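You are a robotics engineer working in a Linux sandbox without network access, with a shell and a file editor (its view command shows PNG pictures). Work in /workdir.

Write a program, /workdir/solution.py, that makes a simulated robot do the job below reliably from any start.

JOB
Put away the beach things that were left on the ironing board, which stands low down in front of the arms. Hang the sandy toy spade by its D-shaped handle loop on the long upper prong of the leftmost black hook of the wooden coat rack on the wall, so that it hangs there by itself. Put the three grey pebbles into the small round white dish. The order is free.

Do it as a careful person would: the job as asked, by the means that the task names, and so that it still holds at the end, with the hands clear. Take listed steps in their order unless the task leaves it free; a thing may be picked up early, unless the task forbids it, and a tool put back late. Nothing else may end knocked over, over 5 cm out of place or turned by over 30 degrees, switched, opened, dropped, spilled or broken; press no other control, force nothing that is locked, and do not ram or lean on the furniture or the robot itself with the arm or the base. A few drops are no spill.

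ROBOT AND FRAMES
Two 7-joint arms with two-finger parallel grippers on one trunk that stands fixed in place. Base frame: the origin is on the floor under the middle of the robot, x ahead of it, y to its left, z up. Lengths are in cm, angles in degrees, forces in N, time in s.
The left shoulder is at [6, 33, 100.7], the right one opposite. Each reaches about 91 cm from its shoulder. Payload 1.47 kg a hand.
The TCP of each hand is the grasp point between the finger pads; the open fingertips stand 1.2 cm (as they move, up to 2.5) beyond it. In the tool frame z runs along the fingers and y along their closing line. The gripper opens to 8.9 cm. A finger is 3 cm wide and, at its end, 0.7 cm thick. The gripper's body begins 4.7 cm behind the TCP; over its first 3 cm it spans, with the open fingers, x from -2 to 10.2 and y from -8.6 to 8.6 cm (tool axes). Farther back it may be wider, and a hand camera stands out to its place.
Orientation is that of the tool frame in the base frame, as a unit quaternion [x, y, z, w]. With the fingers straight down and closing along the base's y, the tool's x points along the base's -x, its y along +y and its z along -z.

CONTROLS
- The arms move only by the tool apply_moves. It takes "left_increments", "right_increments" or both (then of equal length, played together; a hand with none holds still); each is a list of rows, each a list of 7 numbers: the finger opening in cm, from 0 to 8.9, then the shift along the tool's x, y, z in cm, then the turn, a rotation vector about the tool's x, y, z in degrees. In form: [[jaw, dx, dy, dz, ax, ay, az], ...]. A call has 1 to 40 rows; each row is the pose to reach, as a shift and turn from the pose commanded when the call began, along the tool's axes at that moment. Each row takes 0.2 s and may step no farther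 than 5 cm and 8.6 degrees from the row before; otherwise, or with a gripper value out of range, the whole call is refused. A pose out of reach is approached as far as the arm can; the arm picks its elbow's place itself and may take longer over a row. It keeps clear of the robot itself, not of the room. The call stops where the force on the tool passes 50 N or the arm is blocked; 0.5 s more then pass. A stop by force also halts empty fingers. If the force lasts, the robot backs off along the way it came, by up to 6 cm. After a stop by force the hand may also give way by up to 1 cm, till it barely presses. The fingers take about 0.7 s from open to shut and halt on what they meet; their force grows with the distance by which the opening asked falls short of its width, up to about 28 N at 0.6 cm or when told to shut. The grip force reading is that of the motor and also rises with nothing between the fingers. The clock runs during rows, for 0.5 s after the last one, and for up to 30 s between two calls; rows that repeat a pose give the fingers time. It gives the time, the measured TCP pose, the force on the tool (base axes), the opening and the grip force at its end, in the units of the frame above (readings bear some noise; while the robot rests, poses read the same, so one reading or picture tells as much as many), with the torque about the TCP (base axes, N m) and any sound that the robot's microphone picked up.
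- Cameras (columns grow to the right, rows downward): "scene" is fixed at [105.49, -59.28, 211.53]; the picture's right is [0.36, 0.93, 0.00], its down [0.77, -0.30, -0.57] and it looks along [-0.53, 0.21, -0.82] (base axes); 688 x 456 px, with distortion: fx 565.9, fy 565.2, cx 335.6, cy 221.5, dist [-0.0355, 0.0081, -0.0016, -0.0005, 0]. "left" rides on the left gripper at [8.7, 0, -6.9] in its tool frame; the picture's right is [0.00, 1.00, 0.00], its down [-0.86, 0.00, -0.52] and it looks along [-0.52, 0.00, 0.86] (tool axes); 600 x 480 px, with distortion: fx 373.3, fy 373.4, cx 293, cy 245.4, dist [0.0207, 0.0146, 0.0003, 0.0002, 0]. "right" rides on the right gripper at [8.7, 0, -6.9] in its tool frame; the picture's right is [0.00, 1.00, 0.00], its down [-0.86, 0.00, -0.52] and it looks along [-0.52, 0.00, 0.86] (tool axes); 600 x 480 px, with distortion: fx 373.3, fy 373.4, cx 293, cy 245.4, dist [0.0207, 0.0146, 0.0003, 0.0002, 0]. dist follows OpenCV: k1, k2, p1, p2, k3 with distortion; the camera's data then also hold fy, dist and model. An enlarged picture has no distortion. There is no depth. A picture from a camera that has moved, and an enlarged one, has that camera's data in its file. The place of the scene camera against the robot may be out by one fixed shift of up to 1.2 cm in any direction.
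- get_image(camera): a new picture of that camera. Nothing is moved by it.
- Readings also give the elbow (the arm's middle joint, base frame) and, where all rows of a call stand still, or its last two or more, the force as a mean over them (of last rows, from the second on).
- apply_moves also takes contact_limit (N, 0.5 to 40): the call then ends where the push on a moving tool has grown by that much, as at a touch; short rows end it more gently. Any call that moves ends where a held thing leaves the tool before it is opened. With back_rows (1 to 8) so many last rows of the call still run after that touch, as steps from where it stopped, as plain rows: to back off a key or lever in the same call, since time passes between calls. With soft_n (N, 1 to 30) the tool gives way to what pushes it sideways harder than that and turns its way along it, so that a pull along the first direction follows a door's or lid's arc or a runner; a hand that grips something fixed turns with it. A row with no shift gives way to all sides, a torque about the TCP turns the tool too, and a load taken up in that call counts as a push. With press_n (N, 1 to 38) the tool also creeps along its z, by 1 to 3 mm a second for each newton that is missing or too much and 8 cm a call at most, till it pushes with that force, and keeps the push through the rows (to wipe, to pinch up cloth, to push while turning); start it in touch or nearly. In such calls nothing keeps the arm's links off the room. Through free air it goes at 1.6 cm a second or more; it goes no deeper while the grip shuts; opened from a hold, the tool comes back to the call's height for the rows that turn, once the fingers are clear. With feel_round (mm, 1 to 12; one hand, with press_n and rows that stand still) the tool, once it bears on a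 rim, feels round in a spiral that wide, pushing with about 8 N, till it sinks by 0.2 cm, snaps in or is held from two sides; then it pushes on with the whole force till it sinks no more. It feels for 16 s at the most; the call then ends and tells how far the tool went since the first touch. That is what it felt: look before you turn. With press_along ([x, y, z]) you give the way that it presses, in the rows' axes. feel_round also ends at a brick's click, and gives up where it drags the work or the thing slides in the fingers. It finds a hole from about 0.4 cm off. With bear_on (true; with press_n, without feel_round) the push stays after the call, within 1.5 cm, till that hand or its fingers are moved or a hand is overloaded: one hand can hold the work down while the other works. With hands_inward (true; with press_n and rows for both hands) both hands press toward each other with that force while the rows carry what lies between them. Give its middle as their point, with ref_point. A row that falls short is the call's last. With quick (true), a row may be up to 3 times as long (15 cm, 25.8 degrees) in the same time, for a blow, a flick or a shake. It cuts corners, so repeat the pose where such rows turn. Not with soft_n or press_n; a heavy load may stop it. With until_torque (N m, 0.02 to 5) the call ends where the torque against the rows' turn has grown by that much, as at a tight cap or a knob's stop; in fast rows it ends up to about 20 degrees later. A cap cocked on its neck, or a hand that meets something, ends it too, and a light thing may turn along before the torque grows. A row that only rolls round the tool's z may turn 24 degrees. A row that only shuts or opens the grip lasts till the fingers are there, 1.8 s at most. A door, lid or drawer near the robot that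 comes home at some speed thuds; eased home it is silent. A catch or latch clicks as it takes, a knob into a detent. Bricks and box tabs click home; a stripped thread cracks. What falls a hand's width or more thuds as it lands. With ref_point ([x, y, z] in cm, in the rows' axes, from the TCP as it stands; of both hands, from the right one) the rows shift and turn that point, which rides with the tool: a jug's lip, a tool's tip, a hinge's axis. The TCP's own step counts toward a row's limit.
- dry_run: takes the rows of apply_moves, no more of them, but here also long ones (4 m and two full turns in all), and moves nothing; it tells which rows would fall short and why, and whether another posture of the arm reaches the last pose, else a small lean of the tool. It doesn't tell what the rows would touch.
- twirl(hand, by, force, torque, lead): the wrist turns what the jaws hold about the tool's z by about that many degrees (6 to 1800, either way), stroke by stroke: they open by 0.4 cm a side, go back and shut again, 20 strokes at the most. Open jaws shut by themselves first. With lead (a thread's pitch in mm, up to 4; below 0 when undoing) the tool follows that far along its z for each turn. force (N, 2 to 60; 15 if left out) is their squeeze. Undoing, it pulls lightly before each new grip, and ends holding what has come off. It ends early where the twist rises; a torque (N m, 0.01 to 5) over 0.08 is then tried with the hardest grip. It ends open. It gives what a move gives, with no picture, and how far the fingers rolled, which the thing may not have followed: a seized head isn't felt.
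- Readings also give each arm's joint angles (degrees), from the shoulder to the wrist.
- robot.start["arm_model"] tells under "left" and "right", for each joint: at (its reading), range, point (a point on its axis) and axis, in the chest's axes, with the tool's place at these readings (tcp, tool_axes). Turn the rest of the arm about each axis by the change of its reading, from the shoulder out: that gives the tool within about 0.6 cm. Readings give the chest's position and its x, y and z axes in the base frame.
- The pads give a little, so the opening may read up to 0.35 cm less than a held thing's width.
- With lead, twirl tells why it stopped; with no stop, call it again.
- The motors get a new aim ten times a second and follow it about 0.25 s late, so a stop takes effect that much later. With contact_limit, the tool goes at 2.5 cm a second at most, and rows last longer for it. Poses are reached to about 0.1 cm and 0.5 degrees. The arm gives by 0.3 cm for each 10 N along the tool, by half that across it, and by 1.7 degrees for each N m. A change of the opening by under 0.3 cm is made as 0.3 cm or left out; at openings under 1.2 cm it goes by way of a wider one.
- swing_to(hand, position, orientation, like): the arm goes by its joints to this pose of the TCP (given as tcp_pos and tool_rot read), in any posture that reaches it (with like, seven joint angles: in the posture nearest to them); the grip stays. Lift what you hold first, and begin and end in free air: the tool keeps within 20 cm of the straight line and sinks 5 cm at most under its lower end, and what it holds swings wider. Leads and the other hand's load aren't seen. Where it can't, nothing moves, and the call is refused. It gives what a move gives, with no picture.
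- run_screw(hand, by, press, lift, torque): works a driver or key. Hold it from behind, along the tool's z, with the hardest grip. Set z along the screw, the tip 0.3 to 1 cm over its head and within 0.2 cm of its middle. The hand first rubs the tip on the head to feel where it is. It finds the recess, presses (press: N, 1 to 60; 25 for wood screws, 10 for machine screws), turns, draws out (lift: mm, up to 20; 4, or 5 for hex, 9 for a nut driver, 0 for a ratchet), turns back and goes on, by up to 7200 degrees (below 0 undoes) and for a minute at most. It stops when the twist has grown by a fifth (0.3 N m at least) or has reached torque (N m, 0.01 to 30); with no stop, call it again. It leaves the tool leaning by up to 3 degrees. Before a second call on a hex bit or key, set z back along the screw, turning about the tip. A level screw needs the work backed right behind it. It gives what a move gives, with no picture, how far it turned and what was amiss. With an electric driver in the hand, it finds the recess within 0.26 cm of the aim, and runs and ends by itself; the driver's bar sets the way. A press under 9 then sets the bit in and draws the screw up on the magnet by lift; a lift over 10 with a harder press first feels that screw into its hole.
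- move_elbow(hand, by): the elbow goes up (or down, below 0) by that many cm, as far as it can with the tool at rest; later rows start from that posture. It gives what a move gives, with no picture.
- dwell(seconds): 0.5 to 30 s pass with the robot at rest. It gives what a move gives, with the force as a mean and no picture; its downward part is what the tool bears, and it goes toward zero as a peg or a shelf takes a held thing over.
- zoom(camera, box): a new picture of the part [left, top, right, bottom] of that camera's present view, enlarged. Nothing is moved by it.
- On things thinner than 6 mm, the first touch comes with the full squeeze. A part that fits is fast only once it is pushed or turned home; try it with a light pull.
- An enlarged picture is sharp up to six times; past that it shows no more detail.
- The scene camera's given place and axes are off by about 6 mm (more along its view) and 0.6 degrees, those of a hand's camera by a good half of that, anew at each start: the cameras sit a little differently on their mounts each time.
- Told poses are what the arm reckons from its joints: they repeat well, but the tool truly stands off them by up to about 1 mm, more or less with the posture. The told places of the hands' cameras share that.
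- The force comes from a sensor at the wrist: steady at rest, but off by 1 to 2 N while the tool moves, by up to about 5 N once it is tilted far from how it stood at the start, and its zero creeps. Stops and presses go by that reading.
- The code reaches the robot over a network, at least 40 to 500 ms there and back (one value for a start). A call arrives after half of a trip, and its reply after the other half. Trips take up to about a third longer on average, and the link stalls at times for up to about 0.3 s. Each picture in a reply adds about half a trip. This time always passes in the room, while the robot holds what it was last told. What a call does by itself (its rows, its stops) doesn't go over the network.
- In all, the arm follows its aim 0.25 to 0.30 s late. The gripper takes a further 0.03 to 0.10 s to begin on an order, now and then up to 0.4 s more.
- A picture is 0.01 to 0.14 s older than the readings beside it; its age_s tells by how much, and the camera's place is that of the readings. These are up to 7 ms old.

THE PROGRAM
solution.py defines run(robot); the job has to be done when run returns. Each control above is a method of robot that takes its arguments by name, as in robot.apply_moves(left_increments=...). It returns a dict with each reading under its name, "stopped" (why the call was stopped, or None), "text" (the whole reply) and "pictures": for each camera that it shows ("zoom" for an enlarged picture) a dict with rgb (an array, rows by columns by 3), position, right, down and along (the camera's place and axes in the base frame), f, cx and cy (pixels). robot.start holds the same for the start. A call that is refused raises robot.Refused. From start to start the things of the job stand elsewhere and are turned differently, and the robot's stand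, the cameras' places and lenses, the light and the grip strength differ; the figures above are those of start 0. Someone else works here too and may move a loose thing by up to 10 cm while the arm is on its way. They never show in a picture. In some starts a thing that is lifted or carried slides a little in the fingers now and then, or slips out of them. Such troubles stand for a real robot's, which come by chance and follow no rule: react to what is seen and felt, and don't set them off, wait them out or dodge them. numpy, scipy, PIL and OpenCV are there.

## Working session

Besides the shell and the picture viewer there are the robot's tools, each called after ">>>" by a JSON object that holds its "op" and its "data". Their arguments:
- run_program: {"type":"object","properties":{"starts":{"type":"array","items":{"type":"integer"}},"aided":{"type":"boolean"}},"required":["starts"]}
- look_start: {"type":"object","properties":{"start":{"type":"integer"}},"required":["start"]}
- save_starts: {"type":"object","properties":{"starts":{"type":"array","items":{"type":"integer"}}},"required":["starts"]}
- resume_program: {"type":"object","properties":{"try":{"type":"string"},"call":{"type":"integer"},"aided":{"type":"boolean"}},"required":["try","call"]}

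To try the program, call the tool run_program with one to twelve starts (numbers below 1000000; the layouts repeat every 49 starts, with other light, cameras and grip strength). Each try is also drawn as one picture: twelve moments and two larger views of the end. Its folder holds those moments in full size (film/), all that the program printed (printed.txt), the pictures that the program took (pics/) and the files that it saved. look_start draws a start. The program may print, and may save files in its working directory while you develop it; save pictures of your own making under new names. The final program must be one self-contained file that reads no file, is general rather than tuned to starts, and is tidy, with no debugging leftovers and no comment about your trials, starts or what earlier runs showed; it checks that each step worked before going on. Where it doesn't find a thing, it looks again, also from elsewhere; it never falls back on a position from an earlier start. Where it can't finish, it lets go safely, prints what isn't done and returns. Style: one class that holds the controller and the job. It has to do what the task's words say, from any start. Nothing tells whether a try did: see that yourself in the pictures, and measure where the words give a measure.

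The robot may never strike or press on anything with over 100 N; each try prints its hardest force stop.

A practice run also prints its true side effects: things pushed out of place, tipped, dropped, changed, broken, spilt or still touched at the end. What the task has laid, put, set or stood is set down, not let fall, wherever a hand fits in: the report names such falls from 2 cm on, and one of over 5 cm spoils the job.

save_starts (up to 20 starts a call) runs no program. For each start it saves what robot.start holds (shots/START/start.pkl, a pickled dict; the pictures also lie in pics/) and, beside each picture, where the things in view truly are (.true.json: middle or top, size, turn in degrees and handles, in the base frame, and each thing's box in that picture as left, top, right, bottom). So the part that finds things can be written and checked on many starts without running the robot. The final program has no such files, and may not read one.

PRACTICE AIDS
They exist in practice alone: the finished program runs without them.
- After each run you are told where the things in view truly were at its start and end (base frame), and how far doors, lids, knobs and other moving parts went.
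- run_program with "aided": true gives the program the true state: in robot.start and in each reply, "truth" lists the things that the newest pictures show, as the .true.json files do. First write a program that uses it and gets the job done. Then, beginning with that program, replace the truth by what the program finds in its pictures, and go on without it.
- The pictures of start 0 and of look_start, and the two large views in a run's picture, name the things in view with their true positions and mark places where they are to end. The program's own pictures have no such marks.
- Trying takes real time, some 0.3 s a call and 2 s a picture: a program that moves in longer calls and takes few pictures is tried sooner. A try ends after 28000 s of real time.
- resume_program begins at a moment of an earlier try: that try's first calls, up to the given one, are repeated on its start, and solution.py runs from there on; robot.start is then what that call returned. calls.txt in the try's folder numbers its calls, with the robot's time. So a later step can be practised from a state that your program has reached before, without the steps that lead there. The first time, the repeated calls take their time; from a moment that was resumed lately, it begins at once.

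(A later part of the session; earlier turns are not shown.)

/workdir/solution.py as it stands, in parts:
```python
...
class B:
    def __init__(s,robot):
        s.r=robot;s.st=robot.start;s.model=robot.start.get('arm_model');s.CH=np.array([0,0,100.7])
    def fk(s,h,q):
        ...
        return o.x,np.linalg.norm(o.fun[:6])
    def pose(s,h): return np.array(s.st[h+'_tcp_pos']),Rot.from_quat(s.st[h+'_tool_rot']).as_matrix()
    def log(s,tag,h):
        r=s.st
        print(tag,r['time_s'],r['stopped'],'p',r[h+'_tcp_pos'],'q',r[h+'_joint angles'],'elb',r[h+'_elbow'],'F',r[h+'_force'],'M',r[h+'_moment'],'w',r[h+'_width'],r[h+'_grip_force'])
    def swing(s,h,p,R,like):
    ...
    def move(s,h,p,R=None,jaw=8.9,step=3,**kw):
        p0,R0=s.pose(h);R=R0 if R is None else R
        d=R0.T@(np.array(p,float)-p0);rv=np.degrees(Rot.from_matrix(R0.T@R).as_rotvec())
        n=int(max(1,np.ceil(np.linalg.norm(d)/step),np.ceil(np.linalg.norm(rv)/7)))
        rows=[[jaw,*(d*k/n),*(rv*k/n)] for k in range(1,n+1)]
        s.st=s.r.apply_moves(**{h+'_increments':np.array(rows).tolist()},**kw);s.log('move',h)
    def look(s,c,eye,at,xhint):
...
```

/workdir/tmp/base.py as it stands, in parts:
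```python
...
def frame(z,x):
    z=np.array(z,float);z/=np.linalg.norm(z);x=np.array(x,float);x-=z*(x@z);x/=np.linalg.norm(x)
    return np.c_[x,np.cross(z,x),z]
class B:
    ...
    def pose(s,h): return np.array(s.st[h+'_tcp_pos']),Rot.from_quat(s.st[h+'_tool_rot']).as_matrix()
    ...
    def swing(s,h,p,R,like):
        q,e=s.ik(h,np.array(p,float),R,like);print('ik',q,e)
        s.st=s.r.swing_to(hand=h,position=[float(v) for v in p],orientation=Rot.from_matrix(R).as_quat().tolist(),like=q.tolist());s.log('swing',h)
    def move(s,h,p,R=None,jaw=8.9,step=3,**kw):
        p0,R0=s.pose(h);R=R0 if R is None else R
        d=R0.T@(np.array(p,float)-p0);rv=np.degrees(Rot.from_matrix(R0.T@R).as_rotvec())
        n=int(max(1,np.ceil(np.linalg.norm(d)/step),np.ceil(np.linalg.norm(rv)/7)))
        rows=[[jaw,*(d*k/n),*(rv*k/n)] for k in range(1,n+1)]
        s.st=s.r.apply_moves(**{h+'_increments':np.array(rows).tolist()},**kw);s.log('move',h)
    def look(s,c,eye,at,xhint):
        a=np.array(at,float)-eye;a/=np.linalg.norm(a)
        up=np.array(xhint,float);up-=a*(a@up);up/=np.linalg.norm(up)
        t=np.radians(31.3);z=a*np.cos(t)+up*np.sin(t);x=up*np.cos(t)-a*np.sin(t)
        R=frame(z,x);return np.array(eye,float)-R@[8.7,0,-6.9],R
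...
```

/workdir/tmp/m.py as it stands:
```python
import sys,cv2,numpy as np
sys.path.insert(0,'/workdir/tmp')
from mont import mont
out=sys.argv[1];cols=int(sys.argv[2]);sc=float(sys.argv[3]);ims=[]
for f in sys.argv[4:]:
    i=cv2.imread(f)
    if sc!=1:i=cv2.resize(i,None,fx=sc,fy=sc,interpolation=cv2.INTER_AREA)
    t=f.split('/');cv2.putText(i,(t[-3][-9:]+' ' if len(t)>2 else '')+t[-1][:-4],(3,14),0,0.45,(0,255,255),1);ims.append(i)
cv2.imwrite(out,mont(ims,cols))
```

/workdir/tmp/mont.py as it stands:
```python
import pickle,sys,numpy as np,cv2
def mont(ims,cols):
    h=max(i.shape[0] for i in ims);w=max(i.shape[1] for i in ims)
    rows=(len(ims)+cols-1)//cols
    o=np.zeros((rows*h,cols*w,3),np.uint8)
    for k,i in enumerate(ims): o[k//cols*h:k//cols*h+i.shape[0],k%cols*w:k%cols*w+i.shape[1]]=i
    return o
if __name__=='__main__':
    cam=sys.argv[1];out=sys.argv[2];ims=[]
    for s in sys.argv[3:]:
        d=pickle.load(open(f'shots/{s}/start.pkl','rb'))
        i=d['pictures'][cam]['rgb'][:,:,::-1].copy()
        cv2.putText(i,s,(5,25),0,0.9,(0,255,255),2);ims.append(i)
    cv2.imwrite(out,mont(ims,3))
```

View /workdir/tmp/a.png

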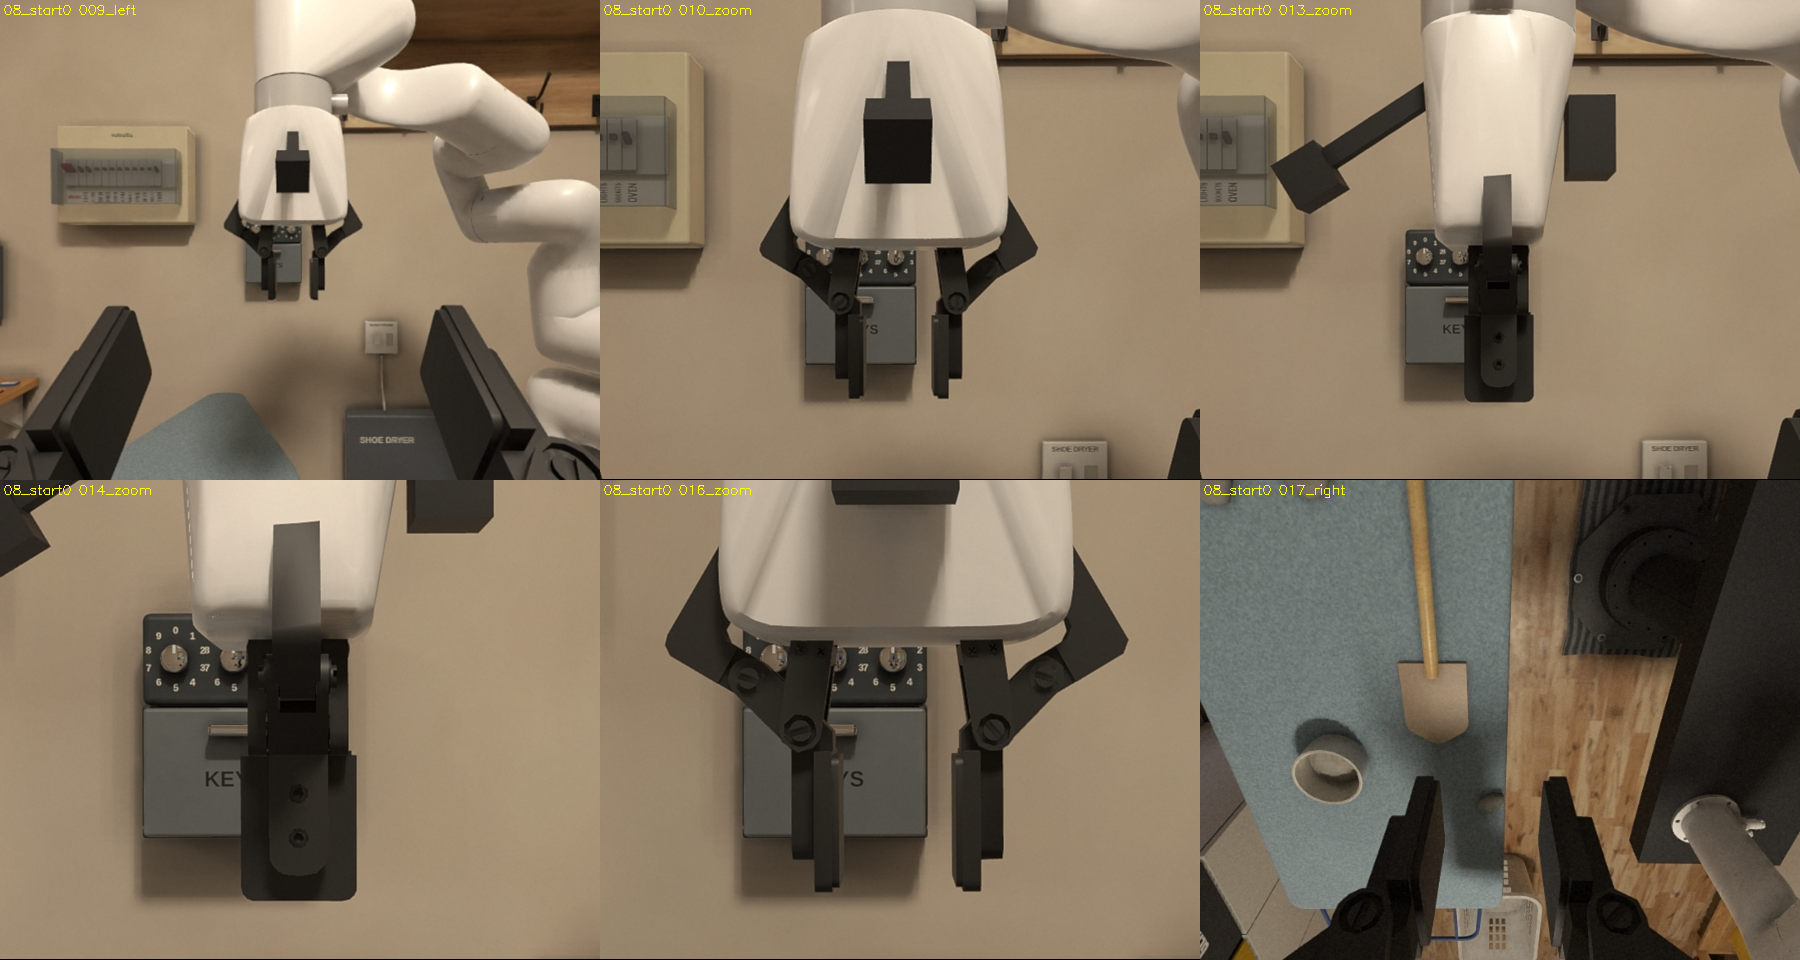

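```bash
cd /workdir; cat tmp/base.py > solution.py; cat >> solution.py <<'E'
def run(robot):
    b=B(robot)
    def sw(h,p,R,like):
        try: b.swing(h,p,R,like)
        except robot.Refused as e: print('refused',e)
    T={t['name']:t for t in robot.start['truth']}
    S=np.array(T['sand spade']['centre']);ball=np.array(T['left coat rack hook']['top'])+[0,2.9,2.8]
    for h,s in (('right',-1),('left',1)):
        p,R=b.pose(h)
        sw(h,p+[5,0,0],frame([0,0,-1],[1,0,0]),[0,-20,0,100,0,100,0])
    p,R=b.look('left',np.array([62,8,150.]),ball+[0,0,-8],[0,0,1])
    b.move('left',[48,25,130],frame([0,0,-1],[0,-1,0]))
    def spade_R(th):
        t=np.radians(th+30+90-90);return Rot.from_euler('x',-(90-th),degrees=True).as_matrix()@Rg
    Rg=frame([0,-.5,-.866],[0,-1,0])
    G=np.array([S[0],S[1]-14.1+7.8,87.9+2.81+0.15])
    b.move('right',G+[0,0,10],Rg,jaw=4.5)
    robot.get_image(camera='right')
    b.move('right',G+[0,0,1],Rg,jaw=4.5)
    b.move('right',G+[0,0,-1],Rg,jaw=4.5,step=0.15,contact_limit=3)
    b.move('right',G,Rg,jaw=4.5)
    b.move('right',G,Rg,jaw=0)
    robot.get_image(camera='right')
    p0,R0=b.pose('right')
    bar=R0.T@(np.array([S[0],S[1]-16.3,88.7])-p0);print('bar',bar)
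    b.move('right',G+[0,0,5],Rg,jaw=0,step=1.5)
    robot.get_image(camera='right')
    b.move('right',G+[0,0,25],spade_R(70),jaw=0)
    e=np.array([0,.65,.76]);n=np.array([0,-.76,.65])
    def to(P,th,**kw):
        R=spade_R(th);b.move('right',P-R@bar,R,jaw=0,**kw)
    to(ball+[0,12,0],30)
    b.move('left',p,R)
    robot.get_image(camera='right')
    to(ball+n*1.9+e*3,30)
    robot.get_image(camera='right');robot.zoom(camera='left',box=[218,170,368,290])
    to(ball+n*1.9-e*2,30,step=0.3,contact_limit=3)
    robot.get_image(camera='right');robot.zoom(camera='left',box=[218,170,368,290])
    to(ball+n*1.7-e*2.5,24,step=0.3,contact_limit=3)
    to(ball+n*0.7-e*2.5,24,step=0.1,contact_limit=2)
    robot.get_image(camera='right');robot.zoom(camera='left',box=[218,170,368,290])
    b.move('right',b.pose('right')[0],jaw=2.4)
    robot.get_image(camera='right');robot.zoom(camera='left',box=[218,170,368,290])
    b.move('right',b.pose('right')[0],jaw=7)
    robot.get_image(camera='right');robot.zoom(camera='left',box=[218,170,368,290])
    b.move('right',b.pose('right')[0]+[0,15,3],jaw=7,step=1.5)
    r=robot.get_image(camera='right');robot.zoom(camera='left',box=[218,170,368,290]);robot.get_image(camera='left')
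    print([t for t in r['truth'] if 'spade' in t['name']])
E
```

```text
(no output)
```

>>> {"op": "run_program", "data": {"starts": [0], "aided": true}}

```text
start 0: the program ran to its end; ended at 46 s after 36 calls; force stops 0; side effects: none; picture: runs/009_start0/film.png
truly, at the start (base frame, cm): sand spade middle [55.0, -11.5, 88.7], turned 0.0 degrees; left coat rack hook top [35.0, -69.5, 161.8], turned 180.0 degrees; beach pebble middle [72.8, -21.9, 88.8], turned 36.0 degrees; ramekin middle [68.6, 8.9, 90.0], turned 93.0 degrees; beach pebble middle [48.0, 15.7, 88.8], turned -141.0 degrees; beach pebble middle [64.3, -22.5, 88.8], turned -152.0 degrees; right key safe code wheel middle [48.6, -68.3, 128.5], turned to 0.0 degrees (shut 0.0, open 324.0); key safe door middle [53.0, -68.4, 120.2], turned to -0.0 degrees (shut 0.0, open 95.0); middle key safe code wheel middle [53.0, -68.3, 128.5], turned to 0.0 degrees (shut 0.0, open 324.0); left key safe code wheel middle [57.4, -68.3, 128.5], turned to 0.0 degrees (shut 0.0, open 324.0)
truly, at the end (base frame, cm): sand spade middle [35.0, -63.0, 148.2], turned 0.0 degrees; left coat rack hook top [35.0, -69.5, 161.8], turned 180.0 degrees; beach pebble middle [72.8, -21.9, 88.8], turned 36.0 degrees; ramekin middle [68.6, 8.9, 90.0], turned 93.0 degrees; beach pebble middle [48.0, 15.7, 88.8], turned -141.0 degrees; beach pebble middle [64.3, -22.5, 88.8], turned -152.0 degrees; right key safe code wheel middle [48.6, -68.3, 128.5], turned to 0.0 degrees (shut 0.0, open 324.0); middle key safe code wheel middle [53.0, -68.3, 128.5], turned to 0.0 degrees (shut 0.0, open 324.0); left key safe code wheel middle [57.4, -68.3, 128.5], turned to 0.0 degrees (shut 0.0, open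 324.0)
truly, parts that move: right key safe code wheel turns from 0 (shut) to 324 (open) degrees: 0 at the start, 0 to 0 on the way, 0 at the end; key safe door turns from 0 (shut) to 95 (open) degrees: -0 at the start, -0 to -0 on the way, -0 at the end; middle key safe code wheel turns from 0 (shut) to 324 (open) degrees: 0 at the start, 0 to 0 on the way, 0 at the end; left key safe code wheel turns from 0 (shut) to 324 (open) degrees: 0 at the start, 0 to 0 on the way, 0 at the end
, -0.06] w 4.52 0.3
move 18.9 None p [54.97, -17.78, 90.88] q [3.3, 24.7, 30.0, 98.7, -37.3, 80.6, 135.6] elb [22.18, -29.38, 125.39] F [0.6, 0.4, -1.0] M [-0.12, 0.1, -0.06] w 4.52 0.0
move 20.3 None p [54.97, -17.78, 90.91] q [3.6, 24.7, 29.8, 98.6, -37.3, 80.7, 136.4] elb [22.18, -29.38, 125.39] F [1.0, 0.1, 0.2] M [-0.17, 0.11, -0.06] w 1.6 28.4
bar [ 7.57 -0.07  6.92]
move 21.9 None p [54.98, -17.85, 95.8] q [3.9, 21.8, 30.0, 94.5, -35.1, 86.4, 132.0] elb [20.89, -29.41, 126.18] F [0.6, 0.7, -2.0] M [-0.21, 0.1, -0.06] w 1.6 27.9
move 24.1 None p [54.96, -17.75, 115.8] q [25.5, 32.7, 23.0, 52.6, -56.1, 127.1, 116.4] elb [23.09, -22.61, 122.7] F [0.7, 0.3, -2.1] M [-0.21, 0.12, -0.11] w 1.6 27.9
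move 28.6 None p [35.07, -47.67, 157.0] q [13.2, -14.2, 7.3, 76.1, -98.2, 108.7, 60.5] elb [3.81, -32.8, 130.4] F [0.5, -0.2, -1.0] M [-0.06, 0.11, -0.1] w 1.6 28.0
move 29.4 None p [48.24, 24.24, 130.45] q [8.1, 21.8, 2.2, 25.0, 3.9, 132.9, -77.6] elb [21.59, 30.6, 125.9] F [0.0, -0.4, -0.2] M [0.06, 0.0, 0.01] w 8.88 0.0
move 31.5 None p [35.07, -59.12, 160.61] q [8.6, -12.6, -8.2, 67.9, -91.7, 89.1, 55.1] elb [4.79, -33.89, 130.41] F [0.0, 0.0, -0.9] M [-0.05, 0.11, -0.06] w 1.6 28.1
move 35.8 None p [34.89, -62.41, 156.71] q [6.8, -18.4, -11.3, 79.9, -91.5, 84.9, 61.6] elb [1.81, -34.49, 130.11] F [0.1, 0.2, -0.8] M [-0.03, 0.1, -0.08] w 1.6 27.6
move 37.9 None p [34.88, -63.51, 155.57] q [5.0, -22.5, -11.9, 89.1, -97.5, 80.5, 68.0] elb [-0.3, -34.59, 129.69] F [-0.3, 0.0, -0.4] M [0.01, 0.12, -0.02] w 1.6 27.4
move 39.5 stopped in row 5 (right hand): the force on the tool changed by as much as was asked; the commanded pose now lies on the row's line, as far along as the tool got p [34.96, -63.29, 155.38] q [5.0, -22.6, -11.6, 89.6, -97.5, 80.8, 68.3] elb [-0.39, -34.62, 129.72] F [-0.2, -0.6, 0.0] M [0.03, 0.11, -0.05] w 1.6 27.5
move 40.9 None p [35.0, -63.27, 155.39] q [5.0, -22.7, -11.6, 89.6, -97.5, 80.6, 68.3] elb [-0.39, -34.62, 129.72] F [-0.4, -0.2, 0.1] M [-0.01, 0.11, 0.0] w 2.41 0.0
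move 42.4 None p [35.0, -63.27, 155.39] q [5.0, -22.7, -11.6, 89.7, -97.4, 80.6, 68.3] elb [-0.39, -34.62, 129.72] F [-0.4, -0.1, 0.1] M [-0.01, 0.11, 0.0] w 7.05 0.1
move 45.6 None p [34.96, -48.24, 158.43] q [6.3, -17.2, 9.8, 80.7, -99.8, 102.3, 61.7] elb [2.21, -32.51, 130.2] F [-0.1, 0.1, -0.3] M [-0.06, 0.12, -0.03] w 7.05 0.0
[{'name': 'sand spade', 'centre': [35.0, -63.0, 148.2], 'size': [8.5, 35.2, 2.1], 'yaw': 0.0, 'tilt': 66, 'foot_top_z': [131.7, 164.6]}]
```

```bash
cd /workdir; head -8 runs/009_start0/printed.txt | cut -c1-330;  python3 tmp/m.py tmp/a.png 4 0.8 $(ls runs/009_start0/pics/*.png | grep -v '/000_' | grep -v zoom)
```

```text
ik [ -0.02 -21.99  -0.04  94.23  -0.02 107.75  -0.06] 0.0003178709136428185
swing 3.8 None p [37.78, -33.05, 123.04] q [1.4, -22.0, -0.9, 94.2, -0.4, 107.7, 0.3] elb [-0.09, -33.19, 129.8] F [0.1, 0.0, -0.1] M [0.0, 0.01, 0.0] w 8.88 0.1
ik [ -0.01 -22.11  -0.02  94.34  -0.   107.76  -0.03] 0.0003121952683775627
swing 7.3 None p [37.69, 33.03, 122.93] q [0.0, -22.0, -0.1, 94.3, 0.1, 107.9, -0.1] elb [-0.09, 32.99, 129.82] F [-0.1, -0.4, -0.1] M [0.05, -0.02, 0.0] w 8.88 0.1
move 10.5 None p [47.97, 24.96, 130.12] q [10.0, 15.2, 1.5, 36.9, -0.5, 127.6, -79.0] elb [18.5, 30.72, 127.59] F [-0.2, -0.3, 0.0] M [0.05, -0.02, -0.01] w 8.88 0.0
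move 14.1 None p [54.96, -17.82, 100.7] q [5.2, 20.2, 29.6, 88.6, -34.0, 92.8, 129.0] elb [20.09, -29.09, 126.6] F [0.3, 0.6, -1.2] M [-0.15, 0.08, -0.05] w 4.52 0.1
move 15.5 None p [54.97, -17.78, 91.88] q [3.4, 24.2, 30.2, 97.9, -37.0, 82.0, 135.8] elb [21.9, -29.39, 125.6] F [0.3, 0.9, -0.9] M [-0.17, 0.07, -0.05] w 4.52 0.0
move 18.1 stopped in row 10 (right hand): the force on the tool changed by as much as was asked; the commanded pose now lies on the row's line, as far along as the tool got p [55.08, -17.82, 90.75] q [3.5, 24.9, 29.8, 98.6, -37.5, 80.5, 136.4] elb [22.3, -29.39, 125.41] F [0.4, 0.5, -0.4] M [-0.13, 0.11, -0.06] w 4.52 0.3
```

View /workdir/tmp/a.png

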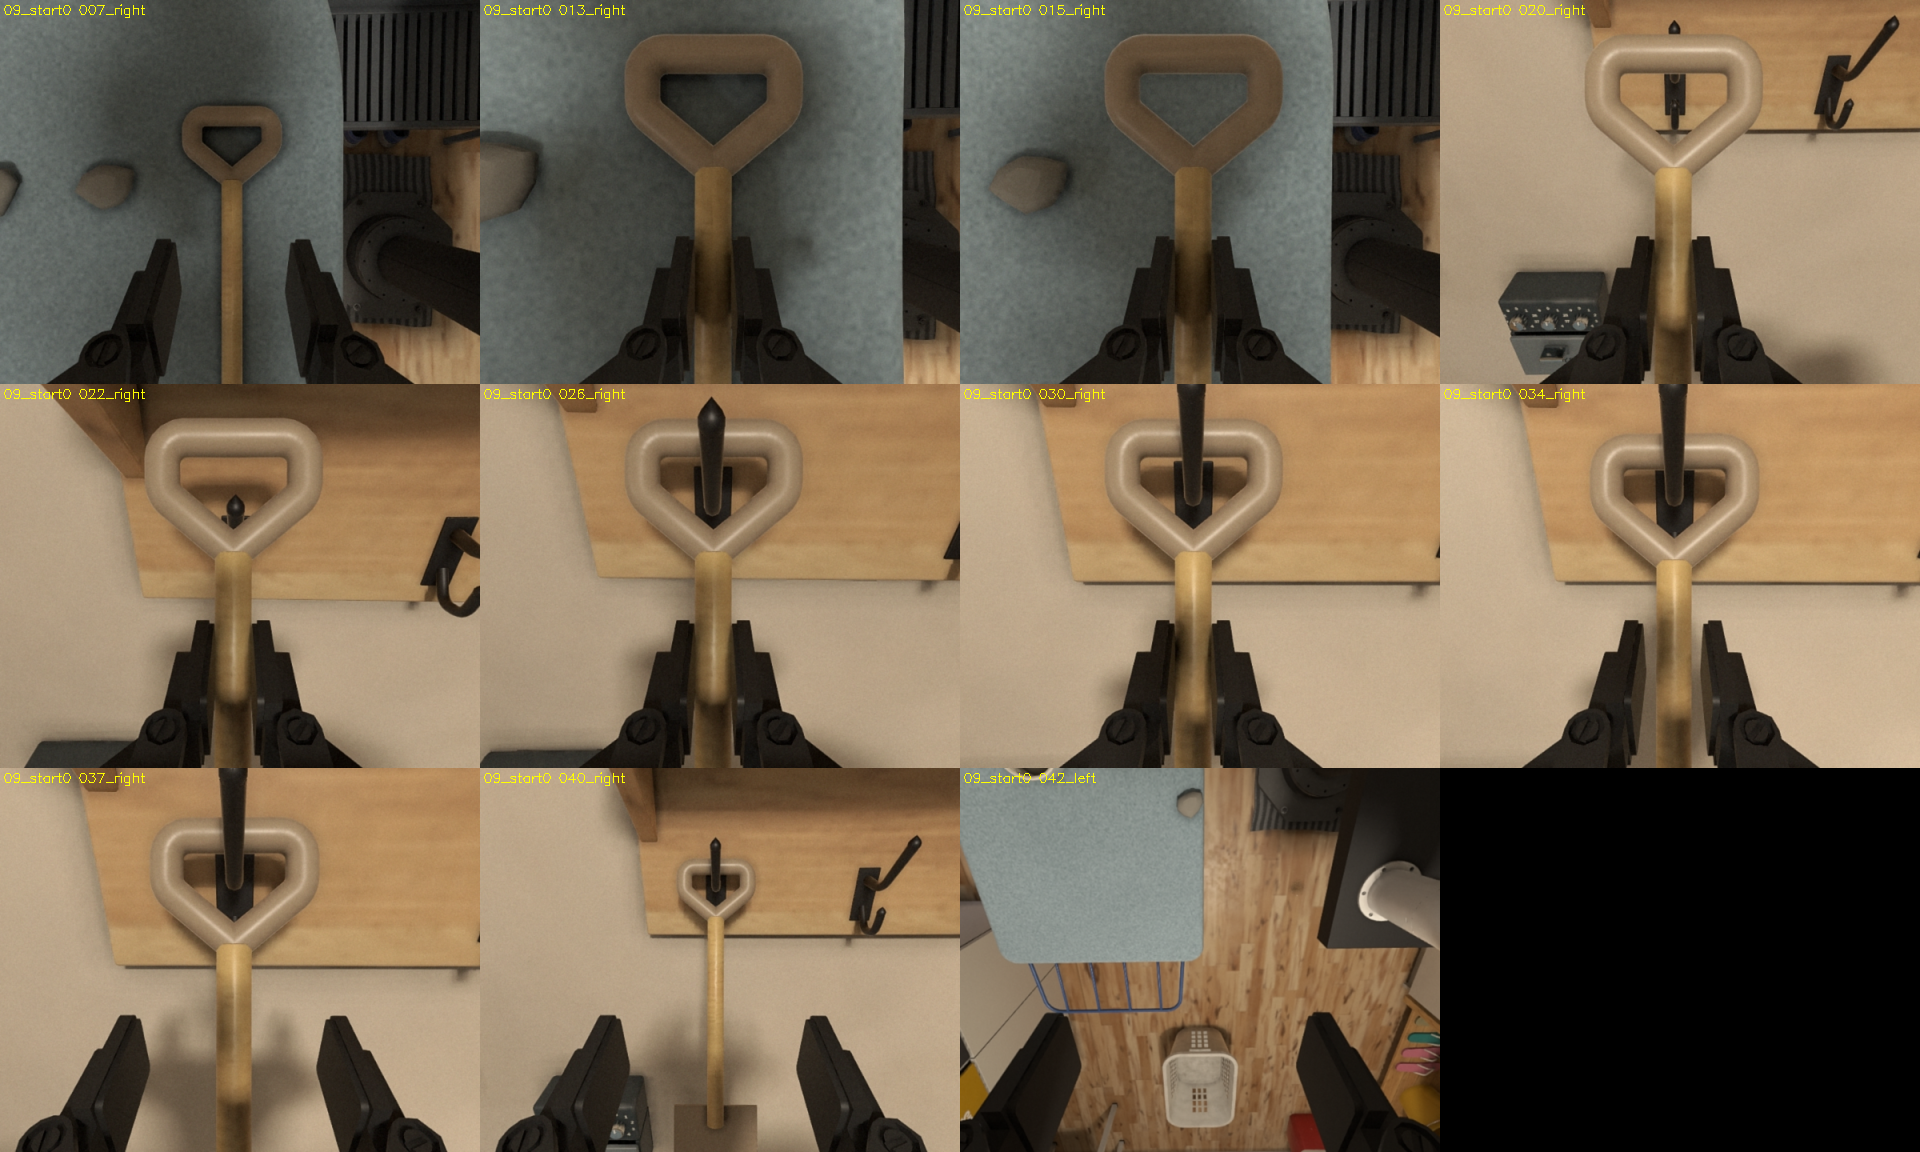

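View /workdir/runs/009_start0/film.png

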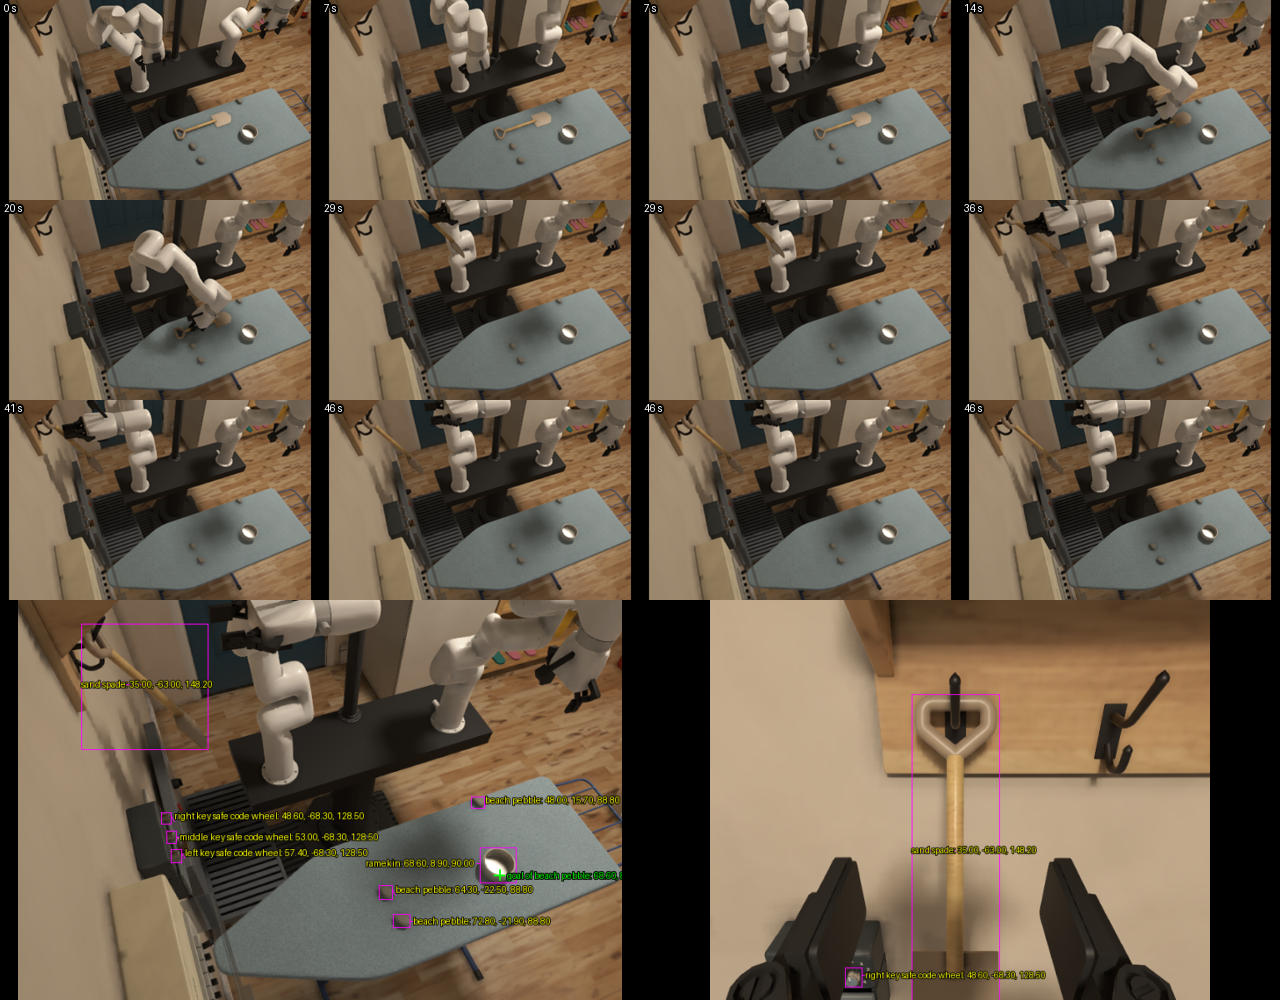

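```bash
cd /workdir; cat > tmp/aided1.py <<'E'
import numpy as np, cv2
from scipy.spatial.transform import Rotation
np.set_printoptions(precision=2,suppress=True,linewidth=200)
UP=np.array([0,0,1.]); DOWN=np.diag([1.,-1.,-1.])
def unit(v): v=np.asarray(v,float);return v/np.linalg.norm(v)
def level(h): return np.array([np.cos(np.radians(h)),np.sin(np.radians(h)),0])
def bearing(v): return np.degrees(np.arctan2(v[1],v[0]))
def wrap(a): return (a+180)%360-180
def att(h,t): return Rotation.from_euler('ZY',[h,-t],degrees=True).as_matrix()@DOWN
def split(R):
    z=R[:,2];ax=np.cross(-UP,z);s=np.linalg.norm(ax)
    lean=ax/max(s,1e-9)*np.arctan2(s,-z[2])
    return lean,bearing(Rotation.from_rotvec(-lean).apply(R[:,0]))
def tip(w): return np.sqrt(5.5**2-(w/2-0.9)**2)-3.0
def drop(t,w):
    t=np.radians(t);return (tip(w)-.35)*np.cos(t)+1.2*abs(np.sin(t))+.35
class J:
    def __init__(s,r):
        s.r=r;s.st=r.start;s.jaw={'left':8.9,'right':8.9};s.truth={}
        s.sh={h:np.array(r.start['arm_model'][h]['point'][0])+r.start['chest position'] for h in s.jaw}
        s.top=87.9
    def pose(s,h): return np.array(s.st[h+'_tcp_pos']),Rotation.from_quat(s.st[h+'_tool_rot']).as_matrix()
    def stretch(s,h,p,R):
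        d=p-24.7*R[:,2]-s.sh[h];a=d@R[:,2];return np.hypot(a,np.sqrt(d@d-a*a)-7.6)
    def move(s,h,p=None,R=None,jaw=None,pace=3.5,touch=None,tag=''):
        p0,R0=s.pose(h);p=p0 if p is None else p;R=R0 if R is None else R
        if jaw is not None:s.jaw[h]=jaw
        (l0,h0),(l1,h1)=split(R0),split(R)
        n=int(max(1,np.ceil(np.linalg.norm(p-p0)/pace),np.ceil(np.hypot(np.degrees(np.linalg.norm(l1-l0)),h1-h0)/6.5)))
        W=[(p0+(p-p0)*k,Rotation.from_rotvec(l0+(l1-l0)*k).as_matrix()@att(h0+(h1-h0)*k,0)) for k in np.arange(1,n+1)/n]
        for i in range(0,n,22):
            p0,R0=s.pose(h)
            rows=[[s.jaw[h],*(R0.T@(a-p0)),*Rotation.from_matrix(R0.T@b).as_rotvec(degrees=True)] for a,b in W[i:i+22]]
            s.st=s.r.apply_moves(**{h+'_increments':np.array(rows).tolist()},**({'contact_limit':touch} if touch else {}))
            if s.st['stopped']:break
        r=s.st;a,b=s.pose(h);err=np.linalg.norm(a-p)
        snd=[l for l in r['text'].split('\n') if 'sound' in l or 'hear' in l]
        if tag or r['stopped'] or err>.4 or snd: print(' ',tag,h,r['time_s'],(r['stopped'] or '')[:150],a,'err %.2f'%err,'q',np.round(r[h+'_joint angles']).astype(int),'w',r[h+'_width'],r[h+'_grip_force'],snd)
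        return not r['stopped']
    def see(s,h):
        r=s.r.get_image(camera=h)
        for t in r['truth']:
            if 'centre' in t: s.truth[(t['name'],t['size'][0] if 'size' in t else 0)]=t
        return r['pictures'][h]
    def eye(s,h,eye,hd,t):
        R=att(hd,t);s.move(h,np.array(eye,float)-R@[8.7,0,-6.9],R,jaw=8.9);return s.see(h)
    def park(s,h): s.move(h,np.array([36,s.sh[h][1],123]),att(0,0))
    def plan(s,h,P,long=None,lift=7):
        best=None;az=bearing(P-s.sh[h])
        for hd in az+np.arange(-90,91,5):
            for t in range(0,51,5):
                R=att(hd,t);p=np.array([P[0],P[1],s.top+drop(t,3.3)+.15])-level(hd)*1.75*np.sin(np.radians(t))*0.3
                if max(s.stretch(h,p,R),s.stretch(h,p+UP*lift,R))>63.8: continue
                c=(t/30)**2+(abs(hd-az)/150)**2+(0 if long is None else (min(abs((hd-long+90)%180-90),45)/20)**2)
                if best is None or c<best[0]:best=(c,h,hd,t,p,R)
                break
        return best
    def pebble(s,key,k):
        for attempt in range(5):
            t=s.truth[key];P=np.array(t['centre']);D=np.array(s.truth[('ramekin',8.6)]['centre'])
            if np.linalg.norm((P-D)[:2])<3.5: return
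            o=[]
            for h in s.jaw:
                a,b=s.plan(h,P,t['yaw']),s.plan(h,D,lift=6)
                if a:o.append((a[0]+(b[0] if b and b[3]<=35 else 5),a,b))
            c,(c1,h,hd,tl,p,R),b=min(o,key=lambda x:x[0])
            print('pebble',key,P,t['yaw'],'->',h,round(hd),tl,round(c1,2),b and (round(b[2]),b[3]))
            other='left' if h=='right' else 'right'
            if s.pose(other)[0][0]>37:s.move(other,s.pose(other)[0]+UP*2);s.park(other)
            s.move(h,p+UP*7,R,jaw=5.6);s.see(h)
            if np.linalg.norm(np.array(s.truth[key]['centre'])-P)>.3: print('MOVED',s.truth[key]);continue
            s.move(h,p,R,pace=.5,touch=4,tag='down')
            s.move(h,jaw=0,tag='shut');s.see(h)
            if s.st[h+'_width']<1: s.move(h,p+UP*7,R,jaw=5.6);s.see(h);continue
            inh=R.T@(np.array(s.truth[key]['centre'])-s.pose(h)[0]);print('  in hand',inh,s.truth[key]['yaw'],s.truth[key]['tilt'])
            ok=s.move(h,p+UP*5.3,R,pace=1.5)
            w=s.st[h+'_width']
            if ok and b and b[3]<=35 and w<3.8:
                R2=b[5];hd=b[2]
                for look in range(3):
                    D=np.array(s.truth[('ramekin',8.6)]['centre'])
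                    c=D+level(hd)*[1.0,-1.0,1.0][k];c[2]=s.top+4.2+1+1.2
                    ok=s.move(h,c-R2@inh,R2,tag='over');s.see(h)
                    if not ok or np.linalg.norm(np.array(s.truth[('ramekin',8.6)]['centre'])-D)<.2:break
                    print('DISH MOVED',s.truth[('ramekin',8.6)])
                if ok:
                    print('  in hand',R2.T@(np.array(s.truth[key]['centre'])-s.pose(h)[0]),s.truth[key]['tilt'])
                    s.move(h,c-R2@inh-UP*5.4,R2,pace=.2,touch=2.5,tag='set');s.see(h);print('  at',np.array(s.truth[key]['centre'])-D)
                    s.move(h,jaw=w+.6);s.move(h,s.pose(h)[0]+UP*7,pace=1);s.see(h)
                    D2=np.array(s.truth[('ramekin',8.6)]['centre'])
                    for kk,t in s.truth.items():
                        if kk[0]=='beach pebble' and np.linalg.norm(np.array(t['centre'])-D2)<5: print('   IN',kk[1],np.array(t['centre'])-D2,t['tilt'],t['foot_top_z'],'dish shift',D2-D)
            elif ok:
                c=np.array([s.board[0]-6,0,s.top+.9]);c[1]=max(np.arange(-12,13,2.),key=lambda y:min(np.hypot(t['centre'][0]-c[0],t['centre'][1]-y) for kk,t in s.truth.items() if kk[0] in('ramekin','beach pebble') and kk!=key))
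                R2=att(bearing(c-s.sh[h]),tl)
                ok=s.move(h,c-R2@inh+UP*5.3,R2,tag='relay')
                if ok:s.move(h,c-R2@inh-UP*.5,R2,pace=.3,touch=2.5,tag='set');s.move(h,jaw=5.6);s.move(h,s.pose(h)[0]+UP*7,pace=1.5);s.see(h)
            if not ok: s.move(h,s.pose(h)[0]+UP*10,jaw=8.9);s.see(h);print('LOST',s.truth[key])
    def spade(s):
        h='right';key=('sand spade',8.5)
        for attempt in range(4):
            t=s.truth[key];S=np.array(t['centre']);hd=wrap(t['yaw']-90);R=att(hd,30)
            p=S+level(hd)*6.3;p[2]=s.top+drop(30,1.8)+.15
            s.move(h,p+UP*10,R,jaw=5);s.see(h)
            if np.linalg.norm(np.array(s.truth[key]['centre'])-S)>.3: print('MOVED',s.truth[key]);continue
            s.move(h,p,R,pace=.5,touch=4,tag='down');s.move(h,jaw=0,tag='shut');s.see(h)
            p0,R0=s.pose(h);bar=R0.T@(S+level(hd)*16.3-p0)
            def rep(tag):
                s.see(h);p,R=s.pose(h);t=s.truth[key];print('  ',tag,'in hand',R.T@(np.array(t['centre'])-p),t['yaw'],t['tilt'],t['centre'])
            rep('a')
            ok=s.move(h,p+UP*5,R,pace=1.5);rep('b')
            ok=ok and s.move(h,p+UP*25,att(-90,50));rep('c')
            e=np.array([0,.65,.76]);n=np.array([0,-.76,.65])
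            def to(P,th,**kw):
                R=att(-90,120-th);return s.move(h,s.ball+P-R@bar,R,**kw)
            ok=ok and to([0,12,0],30,tag='front');rep('d')
            if not ok: s.eye(h,[62,-18,135],0,36);print('LOST',s.truth[key]);continue
            to(n*1.9+e*3,30,pace=1.5,tag='tip');rep('e')
            to(n*1.9-e*2,30,pace=.3,touch=3);rep('f')
            to(n*1.7-e*2.4,22,pace=.3,touch=3)
            to(n*.7-e*2.4,22,pace=.1,touch=2,tag='seat');rep('g')
            s.move(h,jaw=2.4);s.move(h,jaw=7);s.move(h,s.pose(h)[0]+[0,15,3],pace=1.5);rep('h')
            s.move(h,s.pose(h)[0]+[0,10,0]);s.park(h)
            return
    def run(s):
        for t in s.st['truth']:
            if 'centre' in t: s.truth[(t['name'],t['size'][0] if 'size' in t else 0)]=t
            if 'hook' in t['name']: s.ball=np.array(t['top'])+[0,2.9,2.8]
        s.board=s.ball+[30,59.6,0]
        for h in s.jaw:
            s.st=s.r.swing_to(hand=h,position=[36,s.sh[h][1],123],orientation=Rotation.from_matrix(att(0,0)).as_quat().tolist(),like=[0,-22,0,95,0,108,0])
        for h in s.jaw: s.eye(h,[62,s.sh[h][1]*.55,138],0,36)
        for h in s.jaw:
            p=np.array([s.board[0]-2,s.sh[h][1]*.7,s.top+10]);s.move(h,p,att(0,10),jaw=5);s.see(h);s.park(h)
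        s.eye('right',[36,-20,155],-90,121.3);s.eye('right',[22,-20,155],-90,121.3)
        for d in (-8,8):
            s.eye('right',s.ball+[d,26,0],-90-d*2,111.3);s.r.zoom(camera='right',box=[173,120,413,312])
        s.move('right',np.array([45,-25,135.]),att(-90,50))
        s.spade()
        for k,key in enumerate([k for k in s.truth if k[0]=='beach pebble']): s.pebble(key,k)
        for h in s.jaw:s.park(h)
def run(robot): J(robot).run()
E
cp tmp/aided1.py solution.py
```

```text
(no output)
```

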